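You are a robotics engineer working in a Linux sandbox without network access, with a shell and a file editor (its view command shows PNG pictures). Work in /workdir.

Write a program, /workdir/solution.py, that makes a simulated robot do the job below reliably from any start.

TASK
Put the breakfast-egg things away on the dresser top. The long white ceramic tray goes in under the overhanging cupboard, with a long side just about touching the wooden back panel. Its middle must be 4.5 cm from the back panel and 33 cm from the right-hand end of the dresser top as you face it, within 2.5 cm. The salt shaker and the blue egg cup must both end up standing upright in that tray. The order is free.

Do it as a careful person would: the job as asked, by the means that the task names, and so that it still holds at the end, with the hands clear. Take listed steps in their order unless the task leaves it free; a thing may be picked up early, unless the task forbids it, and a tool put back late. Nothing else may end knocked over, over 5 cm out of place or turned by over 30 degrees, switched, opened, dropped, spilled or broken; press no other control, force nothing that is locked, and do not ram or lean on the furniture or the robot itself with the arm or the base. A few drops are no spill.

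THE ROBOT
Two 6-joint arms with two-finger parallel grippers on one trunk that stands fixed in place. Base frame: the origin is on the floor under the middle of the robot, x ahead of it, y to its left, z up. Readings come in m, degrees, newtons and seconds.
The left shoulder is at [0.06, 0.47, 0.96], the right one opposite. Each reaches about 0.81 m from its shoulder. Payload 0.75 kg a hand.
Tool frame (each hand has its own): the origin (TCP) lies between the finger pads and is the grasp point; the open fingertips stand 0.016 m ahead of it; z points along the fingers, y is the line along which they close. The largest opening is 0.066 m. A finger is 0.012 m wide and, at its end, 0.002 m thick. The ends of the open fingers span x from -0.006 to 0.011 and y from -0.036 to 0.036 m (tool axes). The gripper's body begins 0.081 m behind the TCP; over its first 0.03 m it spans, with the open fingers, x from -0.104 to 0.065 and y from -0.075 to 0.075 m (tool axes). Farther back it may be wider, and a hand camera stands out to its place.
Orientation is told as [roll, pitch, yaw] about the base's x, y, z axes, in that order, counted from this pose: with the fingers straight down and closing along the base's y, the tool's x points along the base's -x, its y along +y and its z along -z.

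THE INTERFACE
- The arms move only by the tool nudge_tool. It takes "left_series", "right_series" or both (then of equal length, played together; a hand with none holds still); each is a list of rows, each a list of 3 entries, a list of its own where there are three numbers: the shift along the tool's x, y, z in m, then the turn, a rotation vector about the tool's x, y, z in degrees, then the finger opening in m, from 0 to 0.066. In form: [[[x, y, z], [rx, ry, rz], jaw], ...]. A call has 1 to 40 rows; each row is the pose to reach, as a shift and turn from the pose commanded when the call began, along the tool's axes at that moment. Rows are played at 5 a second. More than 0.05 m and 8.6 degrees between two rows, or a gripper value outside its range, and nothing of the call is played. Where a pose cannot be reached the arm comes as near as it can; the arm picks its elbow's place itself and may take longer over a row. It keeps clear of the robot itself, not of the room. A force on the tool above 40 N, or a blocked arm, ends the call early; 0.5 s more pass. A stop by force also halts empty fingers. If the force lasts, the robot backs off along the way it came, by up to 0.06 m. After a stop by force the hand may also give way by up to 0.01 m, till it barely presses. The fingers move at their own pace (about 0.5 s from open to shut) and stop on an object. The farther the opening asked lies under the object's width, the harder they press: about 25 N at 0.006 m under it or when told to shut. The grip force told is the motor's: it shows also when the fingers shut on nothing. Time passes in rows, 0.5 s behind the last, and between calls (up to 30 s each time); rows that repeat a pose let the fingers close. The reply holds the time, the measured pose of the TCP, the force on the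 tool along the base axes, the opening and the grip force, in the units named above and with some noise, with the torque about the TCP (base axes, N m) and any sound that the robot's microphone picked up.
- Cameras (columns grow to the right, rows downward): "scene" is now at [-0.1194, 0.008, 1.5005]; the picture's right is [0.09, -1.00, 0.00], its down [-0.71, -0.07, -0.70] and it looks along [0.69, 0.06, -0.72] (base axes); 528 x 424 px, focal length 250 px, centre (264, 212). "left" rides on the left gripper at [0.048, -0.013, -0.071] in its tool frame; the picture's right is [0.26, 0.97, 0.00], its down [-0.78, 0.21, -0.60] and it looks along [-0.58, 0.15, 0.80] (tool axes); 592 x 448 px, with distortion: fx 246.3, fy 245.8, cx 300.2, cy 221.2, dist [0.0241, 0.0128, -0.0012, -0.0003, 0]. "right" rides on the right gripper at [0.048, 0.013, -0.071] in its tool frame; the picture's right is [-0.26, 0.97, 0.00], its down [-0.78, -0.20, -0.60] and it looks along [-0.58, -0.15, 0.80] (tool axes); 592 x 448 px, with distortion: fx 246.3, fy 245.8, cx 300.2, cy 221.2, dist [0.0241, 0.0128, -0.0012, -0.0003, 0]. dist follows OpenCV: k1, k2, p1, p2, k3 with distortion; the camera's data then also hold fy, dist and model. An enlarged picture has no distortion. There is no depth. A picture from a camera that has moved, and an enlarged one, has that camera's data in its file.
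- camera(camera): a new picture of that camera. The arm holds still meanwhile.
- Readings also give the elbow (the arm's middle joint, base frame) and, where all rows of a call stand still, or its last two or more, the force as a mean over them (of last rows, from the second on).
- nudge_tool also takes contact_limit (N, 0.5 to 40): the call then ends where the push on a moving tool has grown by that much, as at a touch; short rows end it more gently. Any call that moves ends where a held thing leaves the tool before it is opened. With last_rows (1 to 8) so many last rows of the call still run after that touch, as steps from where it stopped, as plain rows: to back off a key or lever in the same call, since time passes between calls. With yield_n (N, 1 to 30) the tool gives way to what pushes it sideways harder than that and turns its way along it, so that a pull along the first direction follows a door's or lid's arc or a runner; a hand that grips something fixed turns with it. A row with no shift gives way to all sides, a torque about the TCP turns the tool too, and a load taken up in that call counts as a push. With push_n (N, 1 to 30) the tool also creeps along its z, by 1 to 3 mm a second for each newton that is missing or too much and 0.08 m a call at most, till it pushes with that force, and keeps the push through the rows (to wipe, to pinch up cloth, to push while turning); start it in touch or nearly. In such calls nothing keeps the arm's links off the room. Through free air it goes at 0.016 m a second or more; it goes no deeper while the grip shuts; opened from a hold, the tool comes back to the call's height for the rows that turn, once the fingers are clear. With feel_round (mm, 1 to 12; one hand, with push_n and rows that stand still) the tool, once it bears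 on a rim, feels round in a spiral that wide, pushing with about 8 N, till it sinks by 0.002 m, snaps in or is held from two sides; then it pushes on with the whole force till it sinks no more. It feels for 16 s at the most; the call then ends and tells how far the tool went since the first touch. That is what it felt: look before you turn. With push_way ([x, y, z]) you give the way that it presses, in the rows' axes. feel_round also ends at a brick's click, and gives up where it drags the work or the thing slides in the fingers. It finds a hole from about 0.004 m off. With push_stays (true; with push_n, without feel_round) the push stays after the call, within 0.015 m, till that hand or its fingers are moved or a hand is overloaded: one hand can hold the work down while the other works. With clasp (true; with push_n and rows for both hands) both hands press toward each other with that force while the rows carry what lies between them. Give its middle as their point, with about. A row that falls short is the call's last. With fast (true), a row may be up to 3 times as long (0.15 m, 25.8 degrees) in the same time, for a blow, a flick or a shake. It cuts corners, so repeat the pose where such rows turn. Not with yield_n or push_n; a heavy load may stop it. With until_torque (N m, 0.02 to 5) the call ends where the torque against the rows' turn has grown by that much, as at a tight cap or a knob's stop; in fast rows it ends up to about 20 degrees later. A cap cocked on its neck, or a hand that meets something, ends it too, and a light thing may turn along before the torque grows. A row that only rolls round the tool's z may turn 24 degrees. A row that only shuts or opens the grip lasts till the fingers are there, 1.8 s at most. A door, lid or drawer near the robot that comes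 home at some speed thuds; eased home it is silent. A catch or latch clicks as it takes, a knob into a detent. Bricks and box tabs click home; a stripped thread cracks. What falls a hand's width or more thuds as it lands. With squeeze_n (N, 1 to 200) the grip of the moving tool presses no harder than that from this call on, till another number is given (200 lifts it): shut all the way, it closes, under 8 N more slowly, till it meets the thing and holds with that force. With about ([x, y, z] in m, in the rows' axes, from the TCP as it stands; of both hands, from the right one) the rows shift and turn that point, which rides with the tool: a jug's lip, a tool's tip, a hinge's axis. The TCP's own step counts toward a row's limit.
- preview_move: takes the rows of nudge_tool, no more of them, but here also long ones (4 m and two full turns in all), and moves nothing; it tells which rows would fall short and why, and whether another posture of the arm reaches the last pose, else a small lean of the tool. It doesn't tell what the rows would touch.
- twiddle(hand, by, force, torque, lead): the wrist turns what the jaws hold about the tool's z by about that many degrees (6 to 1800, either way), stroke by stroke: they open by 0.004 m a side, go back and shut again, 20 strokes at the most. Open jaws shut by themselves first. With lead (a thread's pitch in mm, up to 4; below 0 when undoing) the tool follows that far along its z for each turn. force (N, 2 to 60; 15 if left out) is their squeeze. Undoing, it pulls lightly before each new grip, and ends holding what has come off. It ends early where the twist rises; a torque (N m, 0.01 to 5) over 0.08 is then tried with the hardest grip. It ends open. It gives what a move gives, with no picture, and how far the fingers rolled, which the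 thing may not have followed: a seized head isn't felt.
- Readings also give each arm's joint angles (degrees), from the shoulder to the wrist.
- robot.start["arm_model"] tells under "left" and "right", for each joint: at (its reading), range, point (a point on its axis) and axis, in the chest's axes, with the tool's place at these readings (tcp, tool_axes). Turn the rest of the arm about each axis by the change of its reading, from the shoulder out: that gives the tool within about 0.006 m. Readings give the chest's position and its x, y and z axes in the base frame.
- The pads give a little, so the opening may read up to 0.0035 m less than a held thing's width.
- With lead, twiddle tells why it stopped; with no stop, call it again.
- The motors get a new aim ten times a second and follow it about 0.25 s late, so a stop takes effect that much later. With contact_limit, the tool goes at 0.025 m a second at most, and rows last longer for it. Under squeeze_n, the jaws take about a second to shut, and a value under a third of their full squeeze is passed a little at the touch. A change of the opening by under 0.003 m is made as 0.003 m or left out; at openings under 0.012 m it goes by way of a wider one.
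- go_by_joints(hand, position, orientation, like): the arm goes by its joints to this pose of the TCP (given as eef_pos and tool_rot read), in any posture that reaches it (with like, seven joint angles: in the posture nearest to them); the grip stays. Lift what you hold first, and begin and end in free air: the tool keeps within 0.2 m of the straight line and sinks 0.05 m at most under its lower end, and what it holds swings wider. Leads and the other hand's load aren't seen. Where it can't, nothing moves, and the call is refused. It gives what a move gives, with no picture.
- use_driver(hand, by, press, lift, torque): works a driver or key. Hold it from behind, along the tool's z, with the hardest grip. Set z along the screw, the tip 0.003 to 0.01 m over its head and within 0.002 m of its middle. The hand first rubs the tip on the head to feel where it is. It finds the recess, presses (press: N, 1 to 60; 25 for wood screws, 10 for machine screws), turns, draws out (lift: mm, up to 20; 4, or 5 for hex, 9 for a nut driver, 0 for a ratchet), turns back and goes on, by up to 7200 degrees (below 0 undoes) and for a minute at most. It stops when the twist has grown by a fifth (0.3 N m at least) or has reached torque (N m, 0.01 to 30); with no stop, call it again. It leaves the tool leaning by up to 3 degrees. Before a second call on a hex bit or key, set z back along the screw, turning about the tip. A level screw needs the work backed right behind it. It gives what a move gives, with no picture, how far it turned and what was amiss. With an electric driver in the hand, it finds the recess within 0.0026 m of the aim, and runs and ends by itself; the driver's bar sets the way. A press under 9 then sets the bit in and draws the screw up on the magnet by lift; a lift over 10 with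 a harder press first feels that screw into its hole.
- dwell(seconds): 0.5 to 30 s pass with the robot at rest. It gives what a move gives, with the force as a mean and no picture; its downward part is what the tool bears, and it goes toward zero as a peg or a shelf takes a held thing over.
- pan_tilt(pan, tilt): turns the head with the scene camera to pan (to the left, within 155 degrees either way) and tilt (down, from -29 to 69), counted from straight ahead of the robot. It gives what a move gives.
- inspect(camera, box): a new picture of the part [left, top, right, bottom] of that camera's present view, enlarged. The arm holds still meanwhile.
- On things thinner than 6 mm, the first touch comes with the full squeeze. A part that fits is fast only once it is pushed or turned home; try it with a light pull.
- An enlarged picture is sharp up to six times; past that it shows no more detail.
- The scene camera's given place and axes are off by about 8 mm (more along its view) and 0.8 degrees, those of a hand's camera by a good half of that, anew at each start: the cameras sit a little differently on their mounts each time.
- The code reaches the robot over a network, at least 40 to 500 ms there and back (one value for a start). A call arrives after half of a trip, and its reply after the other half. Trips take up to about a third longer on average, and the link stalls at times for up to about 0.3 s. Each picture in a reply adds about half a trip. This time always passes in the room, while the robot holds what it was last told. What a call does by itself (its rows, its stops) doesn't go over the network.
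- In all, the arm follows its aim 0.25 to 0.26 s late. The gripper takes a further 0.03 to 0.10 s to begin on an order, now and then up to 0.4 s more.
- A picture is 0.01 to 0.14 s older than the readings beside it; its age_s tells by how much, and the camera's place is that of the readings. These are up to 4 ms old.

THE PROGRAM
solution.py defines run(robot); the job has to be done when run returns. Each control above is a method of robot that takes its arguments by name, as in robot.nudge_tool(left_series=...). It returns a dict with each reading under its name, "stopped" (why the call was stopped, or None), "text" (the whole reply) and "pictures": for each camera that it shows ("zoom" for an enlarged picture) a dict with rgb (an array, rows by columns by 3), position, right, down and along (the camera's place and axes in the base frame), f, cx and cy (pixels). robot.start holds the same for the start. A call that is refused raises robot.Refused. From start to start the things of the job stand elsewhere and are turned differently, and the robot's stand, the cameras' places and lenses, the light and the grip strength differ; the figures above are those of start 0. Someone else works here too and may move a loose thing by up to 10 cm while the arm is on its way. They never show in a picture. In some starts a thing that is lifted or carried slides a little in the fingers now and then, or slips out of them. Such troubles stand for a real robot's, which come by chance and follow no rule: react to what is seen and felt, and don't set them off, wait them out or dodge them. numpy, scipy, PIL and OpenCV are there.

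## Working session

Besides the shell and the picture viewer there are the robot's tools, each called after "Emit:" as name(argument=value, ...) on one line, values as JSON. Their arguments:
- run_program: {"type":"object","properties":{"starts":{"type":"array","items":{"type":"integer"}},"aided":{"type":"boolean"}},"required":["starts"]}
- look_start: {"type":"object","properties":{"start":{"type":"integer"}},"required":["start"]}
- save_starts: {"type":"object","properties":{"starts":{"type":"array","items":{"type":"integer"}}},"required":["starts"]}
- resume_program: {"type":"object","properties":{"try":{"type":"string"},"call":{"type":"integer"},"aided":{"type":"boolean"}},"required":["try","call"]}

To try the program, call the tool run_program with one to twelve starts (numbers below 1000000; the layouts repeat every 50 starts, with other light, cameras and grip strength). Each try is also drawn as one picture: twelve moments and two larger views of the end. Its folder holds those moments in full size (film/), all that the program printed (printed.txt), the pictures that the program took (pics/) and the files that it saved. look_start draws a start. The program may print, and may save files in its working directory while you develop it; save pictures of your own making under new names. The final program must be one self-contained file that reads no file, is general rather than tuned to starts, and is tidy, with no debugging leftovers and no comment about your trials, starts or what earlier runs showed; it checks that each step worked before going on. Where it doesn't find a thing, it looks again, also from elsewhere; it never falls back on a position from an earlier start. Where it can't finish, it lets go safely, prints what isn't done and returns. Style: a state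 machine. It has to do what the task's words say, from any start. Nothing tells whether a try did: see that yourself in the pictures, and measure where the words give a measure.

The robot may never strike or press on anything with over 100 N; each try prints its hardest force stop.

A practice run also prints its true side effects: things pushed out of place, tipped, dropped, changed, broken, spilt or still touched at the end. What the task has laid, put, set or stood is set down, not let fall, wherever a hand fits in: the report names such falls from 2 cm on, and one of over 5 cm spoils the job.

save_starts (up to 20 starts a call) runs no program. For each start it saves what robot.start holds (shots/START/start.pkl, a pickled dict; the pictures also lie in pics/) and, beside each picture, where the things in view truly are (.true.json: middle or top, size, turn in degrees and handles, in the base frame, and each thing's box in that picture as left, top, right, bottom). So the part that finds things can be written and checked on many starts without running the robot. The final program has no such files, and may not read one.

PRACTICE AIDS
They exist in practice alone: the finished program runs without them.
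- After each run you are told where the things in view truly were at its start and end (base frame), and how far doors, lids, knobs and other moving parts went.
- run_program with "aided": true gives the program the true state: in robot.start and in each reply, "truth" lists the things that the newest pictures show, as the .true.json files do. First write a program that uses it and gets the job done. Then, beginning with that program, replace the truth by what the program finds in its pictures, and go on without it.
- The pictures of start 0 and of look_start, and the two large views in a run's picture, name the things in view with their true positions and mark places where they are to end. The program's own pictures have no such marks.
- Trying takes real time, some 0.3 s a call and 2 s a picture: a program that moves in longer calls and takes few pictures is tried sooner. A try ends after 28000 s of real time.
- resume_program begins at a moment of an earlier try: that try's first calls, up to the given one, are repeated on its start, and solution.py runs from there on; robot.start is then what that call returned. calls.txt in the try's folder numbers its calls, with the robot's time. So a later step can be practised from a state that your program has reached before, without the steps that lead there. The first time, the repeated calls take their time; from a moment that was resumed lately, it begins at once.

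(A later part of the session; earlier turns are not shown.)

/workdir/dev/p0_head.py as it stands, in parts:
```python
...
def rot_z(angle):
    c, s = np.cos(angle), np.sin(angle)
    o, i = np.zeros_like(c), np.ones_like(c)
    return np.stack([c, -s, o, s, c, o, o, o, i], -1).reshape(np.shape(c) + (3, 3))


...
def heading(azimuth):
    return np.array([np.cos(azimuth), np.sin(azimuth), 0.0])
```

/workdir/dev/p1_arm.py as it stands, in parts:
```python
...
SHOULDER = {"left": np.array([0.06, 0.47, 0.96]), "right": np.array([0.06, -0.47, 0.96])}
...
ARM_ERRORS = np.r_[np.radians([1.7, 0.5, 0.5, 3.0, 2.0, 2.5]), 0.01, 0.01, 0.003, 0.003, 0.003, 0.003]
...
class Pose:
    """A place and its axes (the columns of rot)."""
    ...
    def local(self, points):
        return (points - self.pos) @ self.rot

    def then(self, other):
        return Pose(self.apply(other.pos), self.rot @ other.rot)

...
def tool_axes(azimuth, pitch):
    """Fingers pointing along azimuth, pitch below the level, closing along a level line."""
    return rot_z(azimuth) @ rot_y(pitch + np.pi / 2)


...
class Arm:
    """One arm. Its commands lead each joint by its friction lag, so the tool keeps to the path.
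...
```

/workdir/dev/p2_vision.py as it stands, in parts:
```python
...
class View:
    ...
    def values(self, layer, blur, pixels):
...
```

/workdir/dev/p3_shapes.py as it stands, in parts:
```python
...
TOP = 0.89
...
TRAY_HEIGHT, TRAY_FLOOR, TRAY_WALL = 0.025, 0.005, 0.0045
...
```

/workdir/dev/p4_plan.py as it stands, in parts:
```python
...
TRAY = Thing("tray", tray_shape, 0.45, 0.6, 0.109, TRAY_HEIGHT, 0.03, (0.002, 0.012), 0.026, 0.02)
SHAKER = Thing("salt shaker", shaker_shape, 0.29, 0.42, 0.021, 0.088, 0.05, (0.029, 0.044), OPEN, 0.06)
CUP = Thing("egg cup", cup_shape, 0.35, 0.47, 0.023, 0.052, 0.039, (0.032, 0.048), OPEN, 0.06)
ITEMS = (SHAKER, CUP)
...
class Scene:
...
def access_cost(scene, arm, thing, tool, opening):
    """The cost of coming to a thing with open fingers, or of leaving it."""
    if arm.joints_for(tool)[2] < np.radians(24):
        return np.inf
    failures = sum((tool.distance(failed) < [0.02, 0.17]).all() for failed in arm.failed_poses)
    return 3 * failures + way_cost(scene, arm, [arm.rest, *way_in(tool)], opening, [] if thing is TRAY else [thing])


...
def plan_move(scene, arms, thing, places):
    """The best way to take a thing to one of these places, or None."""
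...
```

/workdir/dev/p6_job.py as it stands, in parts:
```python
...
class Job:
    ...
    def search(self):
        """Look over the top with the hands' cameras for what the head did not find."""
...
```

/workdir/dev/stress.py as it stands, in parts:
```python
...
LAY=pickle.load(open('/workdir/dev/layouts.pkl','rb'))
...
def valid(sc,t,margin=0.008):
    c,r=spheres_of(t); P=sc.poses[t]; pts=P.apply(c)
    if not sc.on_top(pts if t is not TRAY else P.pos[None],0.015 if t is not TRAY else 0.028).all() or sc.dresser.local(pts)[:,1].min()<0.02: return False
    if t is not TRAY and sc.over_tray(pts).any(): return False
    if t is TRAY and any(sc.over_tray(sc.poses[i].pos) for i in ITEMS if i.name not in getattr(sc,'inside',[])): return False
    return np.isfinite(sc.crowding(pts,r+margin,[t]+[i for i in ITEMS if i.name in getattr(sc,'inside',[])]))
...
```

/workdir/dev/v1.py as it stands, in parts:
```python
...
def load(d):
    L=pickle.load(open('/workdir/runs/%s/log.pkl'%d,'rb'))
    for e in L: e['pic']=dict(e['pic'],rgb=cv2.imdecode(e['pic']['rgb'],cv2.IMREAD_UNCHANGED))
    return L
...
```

```bash
cd /workdir; python res.py 021; for s in 53 57 59 60 64; do echo "== $s"; f=runs/021_start$s/dev.txt; grep -E "BLIND|SEARCH|SETBACK|  = |PLAN" $f | cut -c1-130 | head -24; done; cat dev/stress.py
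```

```text
start53 SEARCH REJECTED REJECTED REJECTED egg/r42 sal/r58 REJECTED SETBACK sal/r50 egg/l58 tra/l40 | q t0.55 s0.00 c0.43 h0.31 cal0.57 chi39 F33 | tray(-46.4,331.5,0.4) sal(3,-56) egg(3,23) 231.5
start55 SEARCH REJECTED egg/l27 sal/l42 REROUTE sal/l43 sal/l42 REROUTE sal/l42 REROUTE sal/l48 sal/l42 REROUTE sal/l42 sal/l42 tra/l40 | q t0.73 s0.00 c0.50 h0.34 cal0.55 chi2 F32 | tray(-45.6,328.7,0.4) sal(-3,26) egg(4,-55) 253.2
start57 SEARCH REJECTED REJECTED sal/l50 SETBACK sal/l50 egg/r34 tra/l40 | q t0.57 s0.00 c0.25 h0.30 cal0.49 chi3 F29 | tray(-47.5,328.3,0.1) sal(3,29) egg(6,-56) 178.9
start59 SEARCH REJECTED REJECTED REJECTED sal/l50 SETBACK sal/l50 egg/r50 REJECTED SETBACK egg/r50 tra/l40 | q t0.64 s0.00 c0.49 h0.37 cal0.58 chi23 F32 | tray(-45.4,332.3,1.2) sal(2,24) egg(2,-55) 215.0
start60 SEARCH REJECTED REJECTED REJECTED REJECTED egg/r42 REJECTED SETBACK sal/l34 egg/r34 REJECTED SETBACK SETBACK SETBACK SETBACK SETBACK SETBACK SETBACK SETBACK SETBACK SETBACK SETBACK | q t0.00 s0.37 c0.00 h0.35 cal0.57 chi37 F26 | tray(-321.2,404.9,0.0) sal(1,23) egg(172,-322) 263.7
start64 SEARCH REJECTED egg/l58 REJECTED SETBACK egg/l58 sal/r50 tra/l45 | q t0.76 s0.42 c0.24 h0.41 cal0.61 chi53 F32 | tray(-46.1,329.8,0.3) sal(1,-55) egg(4,22) 171.3
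== 53
  10.9 BLIND egg cup
  10.9   = tray [-367.6 255.7 12.5] tilt0 yaw0.0 err [-0.6 0.2 0.5] trueyaw 0.0
  10.9   = salt shaker [-364.4 70.9 44.0] tilt0 yaw-0.2 err [-1.4 0.4 0.0] trueyaw -1.0
  10.9 SEARCH
  32.9   = tray [-367.6 255.7 12.5] tilt0 yaw0.0 err [-0.6 0.2 0.5] trueyaw 0.0
  32.9   = salt shaker [-364.4 70.9 44.0] tilt0 yaw-0.2 err [-1.4 0.4 0.0] trueyaw -1.0
  32.9   = egg cup [-184.7 87.6 26.0] tilt0 yaw-0.2 err [11.3 -22.9 0.0] trueyaw -138.0
  32.9   PLAN egg cup/r p42 az-28>13 n4 [386.3 48.1 895.0] c3.0 cpu5
  89.7   = tray [-366.9 255.7 12.5] tilt0 yaw-0.5 err [0.1 0.2 0.5] trueyaw 0.0
  89.7   = salt shaker [-364.4 71.0 44.0] tilt0 yaw-0.2 err [-1.4 0.5 0.0] trueyaw -1.0
  89.7   = egg cup [-372.3 301.5 31.0] tilt0 yaw-0.2 err [-0.3 1.0 0.0] trueyaw -100.0
  89.7   PLAN salt shaker/r p58 az43>38 n4 [386.9 -34.0 895.0] c0.9 cpu0
  94.5 SETBACK the hand does not see the salt shaker where it was
 100.8   = tray [-366.9 255.6 12.5] tilt0 yaw-0.6 err [0.1 0.1 0.5] trueyaw 0.0
 100.8   = salt shaker [-364.5 70.9 44.0] tilt0 yaw-0.2 err [-1.5 0.4 0.0] trueyaw -1.0
 100.8   = egg cup [-372.3 301.4 31.0] tilt0 yaw-0.2 err [-0.3 0.9 0.0] trueyaw -100.0
 100.8   PLAN salt shaker/r p50 az28>38 n4 [386.8 -34.0 895.0] c0.9 cpu0
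 140.8   = tray [-366.8 255.5 12.5] tilt0 yaw-0.7 err [0.2 -0.0 0.5] trueyaw 0.0
 140.8   = salt shaker [-365.2 200.5 49.0] tilt0 yaw-0.2 err [-1.2 1.0 0.0] trueyaw 9.0
 140.8   = egg cup [-372.5 301.6 31.0] tilt0 yaw-0.2 err [-0.5 0.1 0.0] trueyaw -100.0
 140.8   PLAN egg cup/l p58 az-21>-37 n4 [387.4 47.8 895.0] c0.9 cpu7
 184.3   = tray [-367.4 255.8 12.5] tilt0 yaw-0.4 err [-0.4 0.3 0.5] trueyaw 0.0
 184.3   = salt shaker [-365.0 200.6 49.0] tilt0 yaw-0.2 err [-1.0 1.1 0.0] trueyaw 9.0
 184.3   = egg cup [-366.8 279.3 31.0] tilt0 yaw-0.2 err [-0.8 0.8 0.0] trueyaw -116.0
== 57
   9.9 BLIND tray
   9.9   = salt shaker [-373.0 139.1 44.0] tilt0 yaw0.7 err [0.0 -0.4 0.0] trueyaw -73.0
   9.9   = egg cup [-241.5 135.0 26.0] tilt0 yaw0.7 err [0.5 1.5 0.0] trueyaw -100.0
   9.9 SEARCH
  21.9   = salt shaker [-373.0 139.1 44.0] tilt0 yaw0.7 err [0.0 -0.4 0.0] trueyaw -73.0
  21.9   = egg cup [-241.5 135.0 26.0] tilt0 yaw0.7 err [0.5 1.5 0.0] trueyaw -100.0
  21.9   = tray [-357.6 410.0 12.5] tilt0 yaw-4.6 err [8.4 -6.5 0.5] trueyaw 0.0
  21.9   PLAN salt shaker/l p50 az-59>-52 n4 [415.6 205.1 895.0] c1.2 cpu4
  31.1 SETBACK the tray is no longer where it was
  39.7   = salt shaker [-372.9 139.1 44.0] tilt0 yaw0.7 err [0.1 -0.4 0.0] trueyaw -73.0
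  39.7   = egg cup [-241.2 134.9 26.0] tilt0 yaw0.7 err [0.8 1.4 0.0] trueyaw -100.0
  39.7   = tray [-366.0 422.1 12.5] tilt0 yaw0.1 err [0.0 5.6 0.5] trueyaw 0.0
  39.7   PLAN salt shaker/l p50 az-44>-21 n4 [405.2 217.4 895.0] c1.3 cpu4
  88.1   = salt shaker [-363.3 449.5 49.0] tilt0 yaw0.7 err [-0.3 5.0 0.0] trueyaw -50.0
  88.1   = egg cup [-241.7 135.0 26.0] tilt0 yaw0.7 err [0.3 1.5 0.0] trueyaw -100.0
  88.1   = tray [-366.1 422.3 12.5] tilt0 yaw0.6 err [-0.1 5.8 0.5] trueyaw 0.0
  88.1   PLAN egg cup/r p34 az9>45 n4 [404.7 135.5 895.0] c2.1 cpu1
 135.9   = salt shaker [-362.8 449.2 49.0] tilt0 yaw0.7 err [0.2 4.7 0.0] trueyaw -50.0
 135.9   = egg cup [-362.0 364.6 31.0] tilt0 yaw0.7 err [-0.0 4.1 0.0] trueyaw -65.0
 135.9   = tray [-365.9 421.5 12.5] tilt0 yaw0.9 err [-0.9 5.0 0.5] trueyaw 0.0
 135.9   PLAN tray/l p40 az0>-1 n3 [724.7 95.3 890.0] c3.9 cpu0
 178.9   = salt shaker [-44.4 357.1 49.0] tilt0 yaw0.7 err [-1.4 5.6 0.0] trueyaw -50.0
 178.9   = egg cup [-41.8 272.1 31.0] tilt0 yaw0.7 err [2.2 5.6 0.0] trueyaw -65.0
 178.9   = tray [-47.5 328.3 12.5] tilt0 yaw0.1 err [-1.5 5.8 0.5] trueyaw 0.0
== 59
  11.1 BLIND egg cup
  11.1   = tray [-276.0 282.3 12.5] tilt0 yaw0.8 err [0.0 2.8 0.5] trueyaw 0.0
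  11.1   = salt shaker [-400.6 221.3 44.0] tilt0 yaw0.2 err [-0.6 1.8 0.0] trueyaw 62.0
  11.1 SEARCH
  41.9   = tray [-276.0 282.3 12.5] tilt0 yaw0.8 err [0.0 2.8 0.5] trueyaw 0.0
  41.9   = salt shaker [-400.6 221.3 44.0] tilt0 yaw0.2 err [-0.6 1.8 0.0] trueyaw 62.0
  41.9   = egg cup [-300.4 186.7 26.0] tilt0 yaw0.2 err [-7.4 52.2 0.0] trueyaw -15.0
  41.9   PLAN salt shaker/l p50 az-57>-42 n4 [497.1 82.4 895.0] c0.9 cpu9
  55.9 SETBACK the egg cup is no longer where it was
  64.7   = tray [-276.0 282.3 12.5] tilt0 yaw0.7 err [-0.0 2.8 0.5] trueyaw 0.0
  64.7   = salt shaker [-400.6 221.2 44.0] tilt0 yaw0.2 err [-0.6 1.7 0.0] trueyaw 62.0
  64.7   = egg cup [-293.6 135.9 26.0] tilt0 yaw0.2 err [-0.6 1.4 0.0] trueyaw -15.0
  64.7   PLAN salt shaker/l p50 az-42>-42 n4 [497.1 82.4 895.0] c0.9 cpu4
 113.0   = tray [-276.6 282.2 12.5] tilt0 yaw0.0 err [-0.6 2.7 0.5] trueyaw 0.0
 113.0   = salt shaker [-274.7 306.4 49.0] tilt0 yaw0.2 err [-0.7 3.9 0.0] trueyaw 61.0
 113.0   = egg cup [-293.2 135.9 26.0] tilt0 yaw0.2 err [-0.2 1.4 0.0] trueyaw -15.0
 113.0   PLAN egg cup/r p50 az57>47 n4 [496.5 0.3 895.0] c1.2 cpu0
 118.7 SETBACK the hand does not see the egg cup where it was
 125.8   = tray [-276.3 282.5 12.5] tilt0 yaw0.1 err [-0.3 3.0 0.5] trueyaw 0.0
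 125.8   = salt shaker [-274.4 306.5 49.0] tilt0 yaw0.2 err [-0.4 4.0 0.0] trueyaw 61.0
 125.8   = egg cup [-293.2 135.8 26.0] tilt0 yaw0.2 err [-0.2 1.3 0.0] trueyaw -15.0
 125.8   PLAN egg cup/r p50 az72>47 n4 [496.9 0.6 895.0] c1.3 cpu1
 168.9   = tray [-276.1 282.8 12.5] tilt0 yaw0.8 err [-0.1 3.3 0.5] trueyaw 0.0
 168.9   = salt shaker [-274.5 306.3 49.0] tilt0 yaw0.2 err [-0.5 3.8 0.0] trueyaw 61.0
== 60
  12.1 BLIND salt shaker
  12.1   = tray [-321.8 403.6 12.5] tilt0 yaw0.0 err [-0.8 0.1 0.5] trueyaw 0.0
  12.1   = egg cup [-227.9 79.7 26.0] tilt0 yaw-0.8 err [-1.9 0.2 0.0] trueyaw -27.0
  12.1 SEARCH
  52.4   = tray [-321.8 403.6 12.5] tilt0 yaw0.0 err [-0.8 0.1 0.5] trueyaw 0.0
  52.4   = egg cup [-227.9 79.7 26.0] tilt0 yaw-0.8 err [-1.9 0.2 0.0] trueyaw -27.0
  52.4   = salt shaker [-165.6 434.4 19.8] tilt99 yaw-100.5 err [200.4 366.9 -24.2] trueyaw 25.0
  52.4   PLAN egg cup/r p42 az20>44 n4 [424.8 126.1 895.0] c1.8 cpu21
  77.0 SETBACK the hand does not see the egg cup where it was
  84.8   = tray [-321.8 403.6 12.5] tilt0 yaw0.1 err [-0.8 0.1 0.5] trueyaw 0.0
  84.8   = egg cup [-227.7 79.6 26.0] tilt0 yaw-0.8 err [-1.7 0.1 0.0] trueyaw -27.0
  84.8   = salt shaker [-366.6 67.9 44.0] tilt0 yaw-0.8 err [-1.6 0.4 0.0] trueyaw 25.0
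  84.8   PLAN salt shaker/l p34 az-48>-6 n4 [423.6 208.1 895.0] c2.0 cpu3
 149.6   = tray [-321.9 403.5 12.5] tilt0 yaw0.0 err [-0.9 0.0 0.5] trueyaw 0.0
 149.6   = egg cup [-227.9 79.5 26.0] tilt0 yaw-0.8 err [-1.9 -0.0 0.0] trueyaw -27.0
 149.6   = salt shaker [-320.7 426.7 49.0] tilt0 yaw-0.8 err [-1.7 -0.8 0.0] trueyaw 66.0
 149.6   PLAN egg cup/r p34 az5>44 n4 [424.6 126.0 895.0] c2.1 cpu1
 163.6 SETBACK the hand does not see the egg cup where it was
 173.0   = tray [-321.9 403.5 12.5] tilt0 yaw0.1 err [-0.9 -0.0 0.5] trueyaw 0.0
 173.0   = egg cup [-150.4 82.5 26.0] tilt0 yaw-0.8 err [-3.4 0.0 0.0] trueyaw -20.0
 173.0   = salt shaker [-321.0 426.9 49.0] tilt0 yaw-0.8 err [-2.0 -0.6 0.0] trueyaw 66.0
 173.0 SETBACK no safe move was found
 190.5   = tray [-321.0 409.9 12.5] tilt0 yaw0.4 err [0.0 6.4 0.5] trueyaw 0.0
 190.5   = salt shaker [-319.0 432.7 49.0] tilt0 yaw-0.5 err [-0.0 5.2 0.0] trueyaw 66.0
== 64
  10.5 BLIND tray
  10.5   = salt shaker [-401.0 75.4 44.0] tilt0 yaw-0.4 err [-1.0 0.9 0.0] trueyaw -173.0
  10.5   = egg cup [-235.9 198.1 26.0] tilt0 yaw-0.4 err [-1.9 -0.4 0.0] trueyaw 129.0
  10.5 SEARCH
  22.6   = salt shaker [-401.0 75.4 44.0] tilt0 yaw-0.4 err [-1.0 0.9 0.0] trueyaw -173.0
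  22.6   = egg cup [-235.9 198.1 26.0] tilt0 yaw-0.4 err [-1.9 -0.4 0.0] trueyaw 129.0
  22.6   = tray [-329.2 231.2 12.5] tilt0 yaw4.2 err [59.8 -23.3 0.5] trueyaw 0.0
  22.6   PLAN egg cup/l p58 az-10>-12 n4 [436.8 133.8 895.0] c1.0 cpu4
  31.9 SETBACK the hand does not see the egg cup where it was
  40.4   = salt shaker [-401.4 75.4 44.0] tilt0 yaw-0.4 err [-1.4 0.9 0.0] trueyaw -173.0
  40.4   = egg cup [-236.6 197.9 26.0] tilt0 yaw-0.4 err [-2.6 -0.6 0.0] trueyaw 129.0
  40.4   = tray [-389.1 252.8 12.5] tilt0 yaw0.0 err [-0.1 -1.7 0.5] trueyaw 0.0
  40.4   PLAN egg cup/l p58 az-40>-15 n4 [378.6 155.1 895.0] c1.1 cpu4
  85.5   = salt shaker [-401.2 75.6 44.0] tilt0 yaw-0.4 err [-1.2 1.1 0.0] trueyaw -173.0
  85.5   = egg cup [-387.6 276.4 31.0] tilt0 yaw-0.4 err [-1.6 -2.1 0.0] trueyaw 153.0
  85.5   = tray [-389.0 252.9 12.5] tilt0 yaw-0.0 err [0.0 -1.6 0.5] trueyaw 0.0
  85.5   PLAN salt shaker/r p50 az39>45 n4 [379.2 73.3 895.0] c0.9 cpu1
 126.0   = salt shaker [-388.0 199.6 49.0] tilt0 yaw-0.4 err [-1.0 -0.9 0.0] trueyaw -168.0
 126.0   = egg cup [-387.3 276.5 31.0] tilt0 yaw-0.4 err [-1.3 -2.0 0.0] trueyaw 153.0
 126.0   = tray [-388.2 252.8 12.5] tilt0 yaw0.1 err [0.8 -1.7 0.5] trueyaw 0.0
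 126.0   PLAN tray/l p45 az0>0 n3 [722.4 208.5 890.0] c2.0 cpu0
 171.3   = salt shaker [-45.4 274.5 49.0] tilt0 yaw-0.4 err [-6.4 -2.0 0.0] trueyaw -168.0
 171.3   = egg cup [-42.2 351.9 31.0] tilt0 yaw-0.4 err [-3.2 -1.6 0.0] trueyaw 153.0
 171.3   = tray [-46.1 329.8 12.5] tilt0 yaw0.3 err [-4.1 -1.7 0.5] trueyaw 0.0
exec(open('/workdir/dev/lib.py').read())
import pickle,time
LAY=pickle.load(open('/workdir/dev/layouts.pkl','rb'))
def describe(m):
    t=m.tools(); z=t[0].rot[:,2]; z2=t[-1].rot[:,2]
    return '%s/%s p%.0f az%.0f>%.0f b%.0f c%.1f'%(m.thing.name[:4],m.arm.side[0],np.degrees(np.arcsin(-z[2])),np.degrees(np.arctan2(z[1],z[0])),np.degrees(np.arctan2(z2[1],z2[0])),np.degrees(m.arm.joints_for(sampled(t))[2].min()),m.cost)
def valid(sc,t,margin=0.008):
    c,r=spheres_of(t); P=sc.poses[t]; pts=P.apply(c)
    if not sc.on_top(pts if t is not TRAY else P.pos[None],0.015 if t is not TRAY else 0.028).all() or sc.dresser.local(pts)[:,1].min()<0.02: return False
    if t is not TRAY and sc.over_tray(pts).any(): return False
    if t is TRAY and any(sc.over_tray(sc.poses[i].pos) for i in ITEMS if i.name not in getattr(sc,'inside',[])): return False
    return np.isfinite(sc.crowding(pts,r+margin,[t]+[i for i in ITEMS if i.name in getattr(sc,'inside',[])]))
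def make(seed,mode):
    rng=np.random.default_rng(seed); o,cad,P=LAY[rng.integers(20)]; D=Pose(o.copy(),np.eye(3)); U=rng.uniform
    cad=np.array([[-0.17,0.53],[-0.17,0.55],[-0.17,0.585],[-0.235,0.61],[-0.13,0.61],[-0.165,0.65]][rng.integers(6)])
    at=lambda x,y,yaw=0:D.then(Pose(np.array([x,y,0]),rot_z(yaw)))
    while True:
        sc=Scene(D,cad,{TRAY:at(U(-.405,-.125),U(.245,.42)),SHAKER:at(U(-.415,-.25),U(.06,.265)),CUP:at(U(-.39,-.19),U(.065,.235))})
        if all(valid(sc,t,0.035) for t in sc.poses) and np.linalg.norm(np.maximum(cad-D.local(sc.poses[TRAY].pos)[:2]-TRAY_HALF,0))>0.08: break
    if mode in('moved','lying'):
        while True:
            t=[TRAY,SHAKER,CUP][rng.integers(3)] if mode=='moved' else ITEMS[rng.integers(2)]; p=sc.poses[t]
            if mode=='moved': q=Pose(p.pos+U(.05,.1)*heading(U(-1.6,1.6)),rot_z(np.radians(U(-6,6))))
            else:
                end=sc.poses[TRAY].pos; q=Pose(p.pos+U(0,1)*(end-p.pos)+U(0,.05)*heading(U(0,6.28))+(0.021 if t is SHAKER else 0.02)*UP,rot_z(U(0,6.28))@rot_y(np.radians(93 if t is SHAKER else 87)))
            s2=replace(sc,poses={**sc.poses,t:q})
            if valid(s2,t,0.006 if mode=='moved' else -0.003): sc=s2; break
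    if mode=='intray':
        t=ITEMS[rng.integers(2)]; tr=sc.poses[TRAY]; other=[i for i in ITEMS if i is not t][0]
        if rng.random()<.5: sc.poses[other]=tr.then(Pose(np.array([0,SLOTS[0],TRAY_FLOOR]),np.eye(3)))
        while True:
            q=tr.then(Pose(np.array([U(-.03,.03),U(-.09,.09),0.026]),rot_z(U(0,6.28))@rot_y(np.pi/2))) if rng.random()<.5 else tr.then(Pose(np.array([U(-.016,.016),U(-.073,.073),TRAY_FLOOR]),np.eye(3)))
            c,r=spheres_of(t); pts=q.apply(c)
            if (distance_from(TRAY,tr.local(pts))-r).min()>-0.003 and sc.over_tray(pts).all() and (distance_from(other,sc.poses[other].local(pts))-r).min()>0: sc.poses[t]=q; break
    arms=[Arm(None,s) for s in SHOULDER]
    for a in arms: a.errors=rng.normal(size=12)*ARM_ERRORS*np.r_[[0.9]*6,0,0,0,.5,.5,.5]
    return sc,arms,rng
def where(sc):
    return ' '.join('%s(%.0f,%.0f%s)'%(t.name[:3],*(1000*sc.dresser.local(p.apply(t.grip_point))[:2]),'' if is_upright(p) and t is not TRAY else (',y%.0f' if t is TRAY else ',L%.0f')%np.degrees(np.arctan2(p.rot[1,2],p.rot[0,2]) if t is not TRAY else yaw_of(p))) for t,p in sc.poses.items())+' oy%.2f'%sc.dresser.pos[1]
def simulate(sc,arms,rng):
    out=[]; t0=time.time()
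    for k in range(10):
        if not sc.waiting() and sc.tray_miss()<0.007: return True,out,time.time()-t0,sc
        m=plan_next(sc,arms)
        if m is None: break
        out.append(describe(m)); end=m.route[-1].shifted(np.r_[rng.normal(0,0.0025 if m.thing is not TRAY else 0.001,2),0])
        sc=sc.with_moved(m.thing,settled(sc,m.thing,end))
    return False,out,time.time()-t0,sc
if __name__=='__main__':
    mode=sys.argv[1]; seeds=eval(sys.argv[2]); N=[]; bad=0; T=[]
    for s in seeds:
        sc,arms,rng=make(s,mode); ok,out,t,end=simulate(sc,arms,rng); N.append(len(out)); bad+=not ok; T.append(t)
        if not ok or len(sys.argv)>3: print(mode,s,ok,'%.0fs'%t,where(end if not ok else sc),'|',' | '.join(out),flush=True)
    print(mode,'failed',bad,'of',len(N),'moves',np.bincount(N),'time mean %.0f max %.0f'%(np.mean(T),max(T)))
```

View /workdir/runs/021_start60/film.png

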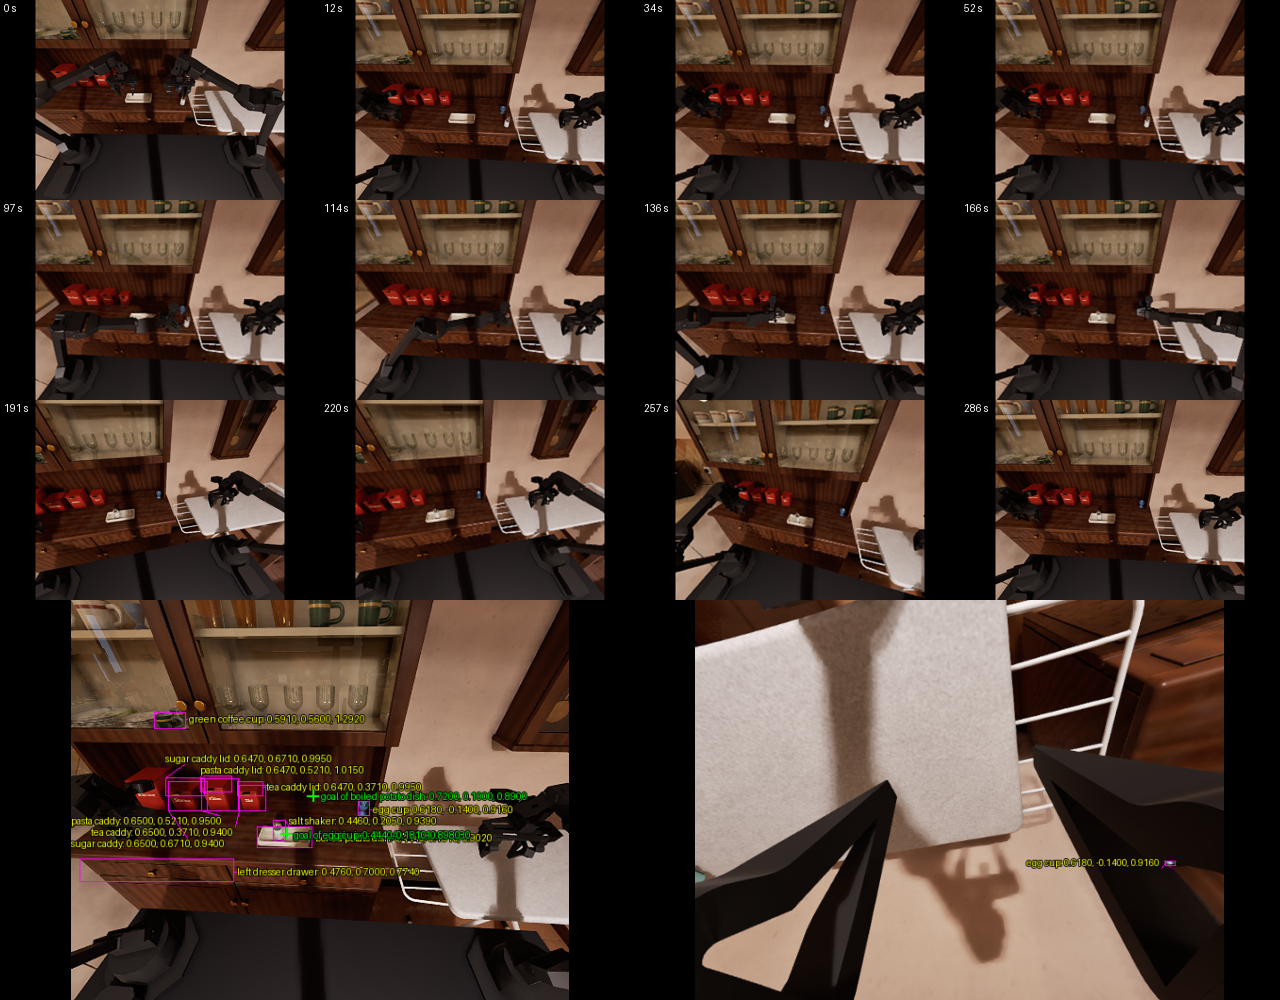

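```bash
cd /workdir; cat > dev/dist.py <<'E'
import glob,re,numpy as np
for d in sorted(glob.glob('/workdir/runs/0*')):
    if int(d.split('/')[-1][:3]) in (18,19): continue
    try: T=open(d+'/dev.txt').read().split('\n')
    except FileNotFoundError: continue
    last={}; moved=set()
    for l in T:
        m=re.search(r'= (\w+).*?\[(\S+) (\S+) \S+\] tilt(\d+) yaw(\S+)(?: err \[(\S+) (\S+) )?',l)
        if re.search(r' (CARRY|SLIDE)',l): moved|={cur} if cur!='tra' else {'tra','sal','egg'}
        p=re.search(r'PLAN (\w+)',l)
        if p: cur=p.group(1)[:3]
        if m:
            n=m.group(1)[:3]; q=np.array([float(m.group(2)),float(m.group(3))])
            if m.group(6): q=q-[float(m.group(6)),float(m.group(7))]
            if n in last and n not in moved and np.linalg.norm(q-last[n])>15 and m.group(4)=='0': print(d[-11:],n,last[n].round(),'->',q.round(),'len %.0f dir %.0f'%(np.linalg.norm(q-last[n]),np.degrees(np.arctan2(*(q-last[n])[::-1]))),l.split()[0])
            last[n]=q; moved.discard(n)
E
python dev/dist.py; ls runs | wc -l
cat > dev/corner.py <<'E'
exec(open('/workdir/dev/stress.py').read().split("if __name__")[0])
t=dict(cup=CUP,salt=SHAKER)[sys.argv[1]]; other=[i for i in ITEMS if i is not t][0]
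for oy in (-0.2225,-0.1225):
    D=Pose(np.array([0.765,oy,TOP]),np.eye(3)); at=lambda x,y,z=0:D.then(Pose(np.array([x,y,z]),np.eye(3)))
    print('oy',oy,'  x:',*range(-250,-80,15))
    for y in eval(sys.argv[2]):
        row=[]
        for x in range(-250,-80,15):
            sc=Scene(D,np.array([-0.17,0.55]),{TRAY:at(-.32,.33),other:at(-.32,.356,TRAY_FLOOR),t:at(x/1000,y/1000)})
            if not valid(sc,t,-0.002): row.append('   .'); continue
            arms=[Arm(None,s) for s in SHOULDER]
            m=plan_move(sc,arms,t,[at(-.32,.15)])
            row.append('%4.1f'%m.cost if m else '   X')
        print('y %3d       '%y,*row,flush=True)
E
export OMP_NUM_THREADS=1; cd dev; (python corner.py cup '[30,40,50,60,68,72,76,80,85,90,100,110]' > /tmp/c1 &) ; python corner.py salt '[30,40,50,60,68,72,76,80,85,90,100,110]' > /tmp/c2; sleep 5; cat /tmp/c1 /tmp/c2
```

```text
010_start18 egg [-388.   70.] -> [-336.   66.] len 52 dir -5 42.0
/010_start5 tra [-128.  286.] -> [-93. 374.] len 95 dir 68 54.1
011_start19 egg [-200.   72.] -> [-163.  116.] len 57 dir 50 64.2
/013_start7 egg [-243.  134.] -> [-176.  170.] len 76 dir 29 89.3
017_start10 egg [-227.   80.] -> [-276.   46.] len 59 dir -145 86.0
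017_start11 egg [-341.   92.] -> [-244.  108.] len 99 dir 10 103.2
/017_start5 egg [-246.  234.] -> [-297.  212.] len 55 dir -158 45.6
021_start60 egg [-226.   80.] -> [-147.   82.] len 79 dir 2 173.0
85
oy -0.2225   x: -250 -235 -220 -205 -190 -175 -160 -145 -130 -115 -100 -85
y  30         0.5  0.5  0.8  2.5    .    .    .    .    .    .    .    .
y  40         0.5  0.5  0.7  2.5    .    .    .    .    .    .    .    .
y  50         0.4  0.5  0.7  2.0    .    .    .    .    .    .    .    .
y  60         0.4  0.4  0.7  1.5    .    .    .    .    .    .    .    .
y  68         0.4  0.4  0.6  1.1  3.3    X    X    X    X    X    X    X
y  72         0.4  0.4  0.6  1.0  2.9    X    X    X    X    X    X    X
y  76         0.4  0.4  0.6  1.0  2.6 10.8    X    X    X    X    X    X
y  80         0.4  0.4  0.5  0.9  2.3 10.3    X    X    X    X    X    X
y  85         0.4  0.4  0.5  0.8  1.9  5.1  7.0    X    X    X    X    X
y  90         0.4  0.4  0.5  0.8  1.6  3.7  5.7  9.5    X    X    X    X
y 100         0.4  0.4  0.4  0.6  0.9  1.8  3.2  4.8  5.3  6.6 11.1    X
y 110         0.3  0.4  0.4  0.6  0.8  1.0  1.5  2.4  3.1  5.2    X    X
oy -0.1225   x: -250 -235 -220 -205 -190 -175 -160 -145 -130 -115 -100 -85
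y  30         0.4  0.5  0.6  2.4    .    .    .    .    .    .    .    .
y  40         0.4  0.4  0.7  2.4    .    .    .    .    .    .    .    .
y  50         0.4  0.4  0.7  2.4    .    .    .    .    .    .    .    .
y  60         0.4  0.4  0.7  2.3    .    .    .    .    .    .    .    .
y  68         0.4  0.4  0.6  1.7  4.3  8.4    X    X    X    X    X    X
y  72         0.4  0.4  0.6  1.6  3.4  7.1 14.0    X    X    X    X    X
y  76         0.4  0.4  0.6  1.4  2.8  6.0 11.3    X    X    X    X    X
y  80         0.4  0.4  0.7  1.2  2.3  5.0  8.9 13.1    X    X    X    X
y  85         0.4  0.4  0.6  1.0  2.2  4.2  6.8  9.8    X    X    X    X
y  90         0.4  0.4  0.6  0.9  1.6  3.0  5.1  7.8    X    X    X    X
y 100         0.3  0.4  0.5  0.9  1.0  1.8  2.5  4.3  8.4    X    X    X
y 110         0.3  0.4  0.5  0.6  0.9  1.3  1.7  2.7  5.1    X    X    X
oy -0.2225   x: -250 -235 -220 -205 -190 -175 -160 -145 -130 -115 -100 -85
y  30         0.5  0.4  0.7  2.2    .    .    .    .    .    .    .    .
y  40         0.4  0.4  0.7  2.2    .    .    .    .    .    .    .    .
y  50         0.4  0.4  0.7  1.8    .    .    .    .    .    .    .    .
y  60         0.4  0.4  0.7  1.3    .    .    .    .    .    .    .    .
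y  68         0.4  0.4  0.6  1.0  3.2    X    X    X    X    X    X    X
y  72         0.4  0.4  0.6  1.0  2.9    X    X    X    X    X    X    X
y  76         0.4  0.4  0.6  1.0  2.6 11.2    X    X    X    X    X    X
y  80         0.4  0.4  0.5  0.9  2.3 11.0    X    X    X    X    X    X
y  85         0.4  0.4  0.5  0.8  1.9  4.8  6.8    X    X    X    X    X
y  90         0.3  0.4  0.4  0.7  1.6  3.6  5.6  9.9    X    X    X    X
y 100         0.3  0.4  0.4  0.6  0.9  1.8  2.9  4.4  5.0  6.5 11.5    X
y 110         0.3  0.3  0.4  0.6  0.8  1.0  1.5  2.2  3.0  5.3    X    X
oy -0.1225   x: -250 -235 -220 -205 -190 -175 -160 -145 -130 -115 -100 -85
y  30         0.4  0.4  0.6  2.1    .    .    .    .    .    .    .    .
y  40         0.4  0.4  0.7  2.2    .    .    .    .    .    .    .    .
y  50         0.4  0.4  0.7  2.2    .    .    .    .    .    .    .    .
y  60         0.4  0.4  0.7  1.8    .    .    .    .    .    .    .    .
y  68         0.4  0.4  0.6  1.3  4.1  8.2    X    X    X    X    X    X
y  72         0.4  0.4  0.6  1.2  3.2  6.9 13.6    X    X    X    X    X
y  76         0.4  0.4  0.7  1.2  2.5  5.7 11.0    X    X    X    X    X
y  80         0.4  0.4  0.7  1.2  2.1  4.6  8.7    X    X    X    X    X
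y  85         0.4  0.4  0.6  1.0  1.8  3.6  6.5 10.0    X    X    X    X
y  90         0.3  0.4  0.6  0.8  1.4  2.9  4.8  7.8    X    X    X    X
y 100         0.3  0.4  0.5  0.8  1.0  1.4  2.2  4.2  8.5    X    X    X
y 110         0.3  0.3  0.5  0.6  0.8  1.2  1.4  2.5  5.1    X    X    X
```

```bash
cd /workdir/dev; cat > mc.py <<'E'
exec(open('/workdir/dev/stress.py').read().split("if __name__")[0])
t=dict(cup=CUP,salt=SHAKER)[sys.argv[1]]; other=[i for i in ITEMS if i is not t][0]
rng=np.random.default_rng(1); U=rng.uniform; n=bad=hard=0; B=[]
for o,cad,P in LAY:
    D=Pose(o.copy(),np.eye(3)); at=lambda x,y,z=0:D.then(Pose(np.array([x,y,z]),np.eye(3)))
    p0=D.local(dict(zip(('tray','salt shaker','egg cup'),P.values()))[t.name][0] if False else np.array(P[t.name][0] if isinstance(P[t.name],tuple) else P[t.name]))
    k=0
    while k<int(sys.argv[2]):
        p=p0+U(.05,.1)*heading(U(-np.pi,np.pi) if rng.random()<.5 else U(-1.2,1.2))
        sc=Scene(D,np.array([-0.17,0.55]),{TRAY:at(-.32,.43),other:at(-.32,.456,TRAY_FLOOR),t:at(p[0],p[1])})
        if not valid(sc,t,0.007): continue
        k+=1; n+=1
        if p[0]<-0.2: continue
        arms=[Arm(None,s) for s in SHOULDER]
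        for a in arms: a.errors=rng.normal(size=12)*ARM_ERRORS*np.r_[[0.9]*6,0,0,0,.5,.5,.5]
        m=plan_move(sc,arms,t,[at(-.3,.12),at(-.3,.25)])
        if not m: bad+=1; B.append('(%.0f,%.0f,%.2f)'%(1000*p[0],1000*p[1],o[1]))
        elif m.cost>6: hard+=1
print(t.name,n,'no plan',bad,'tight',hard,*B)
E
python - <<'E'
import pickle
L=pickle.load(open('/workdir/dev/layouts.pkl','rb')); print(L[0])
E
```

```text
(array([ 0.765 , -0.2225,  0.89  ]), array([-0.173 ,  0.5755]), [(array([0.36  , 0.152 , 0.8895]), array([[ 1., -0.,  0.],
       [ 0.,  1.,  0.],
       [ 0.,  0.,  1.]])), (array([ 0.424, -0.052,  0.89 ]), array([[1., 0., 0.],
       [0., 1., 0.],
       [0., 0., 1.]])), (array([ 0.532, -0.067,  0.89 ]), array([[1., 0., 0.],
       [0., 1., 0.],
       [0., 0., 1.]]))])
```

```bash
cd /workdir/dev; sed -i 's/^    p0=D.local.*/    p0=D.local(P[[TRAY,SHAKER,CUP].index(t)][0])/' mc.py; export OMP_NUM_THREADS=1; (python mc.py cup 40 > /tmp/c1 &) ; python mc.py salt 40; sleep 20; cat /tmp/c1; python - <<'E'
import pickle,numpy as np
L=pickle.load(open('/workdir/dev/layouts.pkl','rb'))
print(' '.join('(%.0f,%.0f)'%tuple(1000*(P[2][0]-o)[:2]) for o,c,P in L))
E
```

```text
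salt shaker 800 no plan 0 tight 0
(-233,156) (-218,68) (-193,111) (-196,111) (-295,107) (-245,233) (-312,148) (-242,134) (-215,140) (-293,135) (-226,80) (-340,92) (-214,153) (-240,161) (-234,199) (-190,72) (-232,77) (-224,129) (-388,71) (-200,73)
```

```bash
sleep 45; cat /tmp/c1; pgrep -f mc.py
```

```text
6577
```

```bash
while pgrep -f "mc.py cup" >/dev/null; do sleep 3; done; cat /tmp/c1
```

```text
egg cup 800 no plan 38 tight 20 (-141,86,-0.22) (-118,80,-0.22) (-143,76,-0.22) (-129,83,-0.22) (-99,122,-0.22) (-99,90,-0.22) (-98,112,-0.22) (-137,78,-0.22) (-150,85,-0.22) (-122,97,-0.22) (-106,86,-0.22) (-130,94,-0.17) (-164,87,-0.17) (-148,80,-0.22) (-141,95,-0.22) (-141,90,-0.22) (-142,98,-0.22) (-152,78,-0.22) (-125,86,-0.17) (-129,99,-0.17) (-148,100,-0.17) (-113,102,-0.17) (-138,77,-0.17) (-113,108,-0.17) (-128,91,-0.17) (-144,99,-0.17) (-97,96,-0.17) (-142,93,-0.17) (-113,77,-0.17) (-111,96,-0.17) (-112,81,-0.17) (-147,80,-0.22) (-158,80,-0.22) (-157,83,-0.22) (-120,86,-0.22) (-126,83,-0.22) (-104,89,-0.22) (-116,96,-0.22)
```

```bash
cd /workdir/dev; cat > tight.py <<'E'
exec(open('/workdir/dev/stress.py').read().split("if __name__")[0])
import re
B=[tuple(map(float,m)) for m in re.findall(r'\((\S+?),(\S+?),(\S+?)\)',open('/tmp/c1').read())]
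def feasible(b,grips,step,rng):
    D=Pose(np.array([0.765,b[2]-0.0025,TOP]),np.eye(3)); at=lambda x,y,z=0:D.then(Pose(np.array([x,y,z]),np.eye(3)))
    sc=Scene(D,np.array([-0.17,0.55]),{CUP:at(b[0]/1000,b[1]/1000)}); a=Arm(None,'right')
    a.errors=rng.normal(size=12)*ARM_ERRORS*np.r_[[0.9]*6,0,0,0,.5,.5,.5]
    best=np.inf
    for g,op in grips:
        for az in np.radians(np.arange(-40,21,step)):
            T=Pose(sc.poses[CUP].pos,rot_z(az)).then(g); best=min(best,access_cost(sc,a,CUP,T,op))
    return best
def G(pitches,op,back,side=0,h=0.039): return [(Pose(np.array([-back,side,h]),tool_axes(0.0,np.radians(p))),op) for p in pitches]
for name,grips,step in (('base',G((27,34),.066,0),15),('step5',G((27,34),.066,0),5),('op54',G((27,34),.054,0),7.5),('op54 back6',G((27,34),.054,.006),7.5),('op54 back6 p20',G((20,27,34),.054,.006),7.5),('op52 back9 p20',G((20,27,34),.052,.009),5),('rim35',G((35,42),.02,.008,.021,.055),7.5)):
    rng=np.random.default_rng(0); c=np.array([feasible(b,grips,step,rng) for b in B]); print(name,'feasible',np.isfinite(c).sum(),'of',len(c),'cost<6',(c<6).sum(),'cost<3',(c<3).sum(),flush=True)
E
python tight.py
```

```text
base feasible 5 of 38 cost<6 5 cost<3 0
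step5 feasible 10 of 38 cost<6 9 cost<3 3
op54 feasible 15 of 38 cost<6 15 cost<3 8
op54 back6 feasible 20 of 38 cost<6 20 cost<3 15
op54 back6 p20 feasible 26 of 38 cost<6 26 cost<3 18
op52 back9 p20 feasible 33 of 38 cost<6 33 cost<3 24
rim35 feasible 31 of 38 cost<6 31 cost<3 29
```

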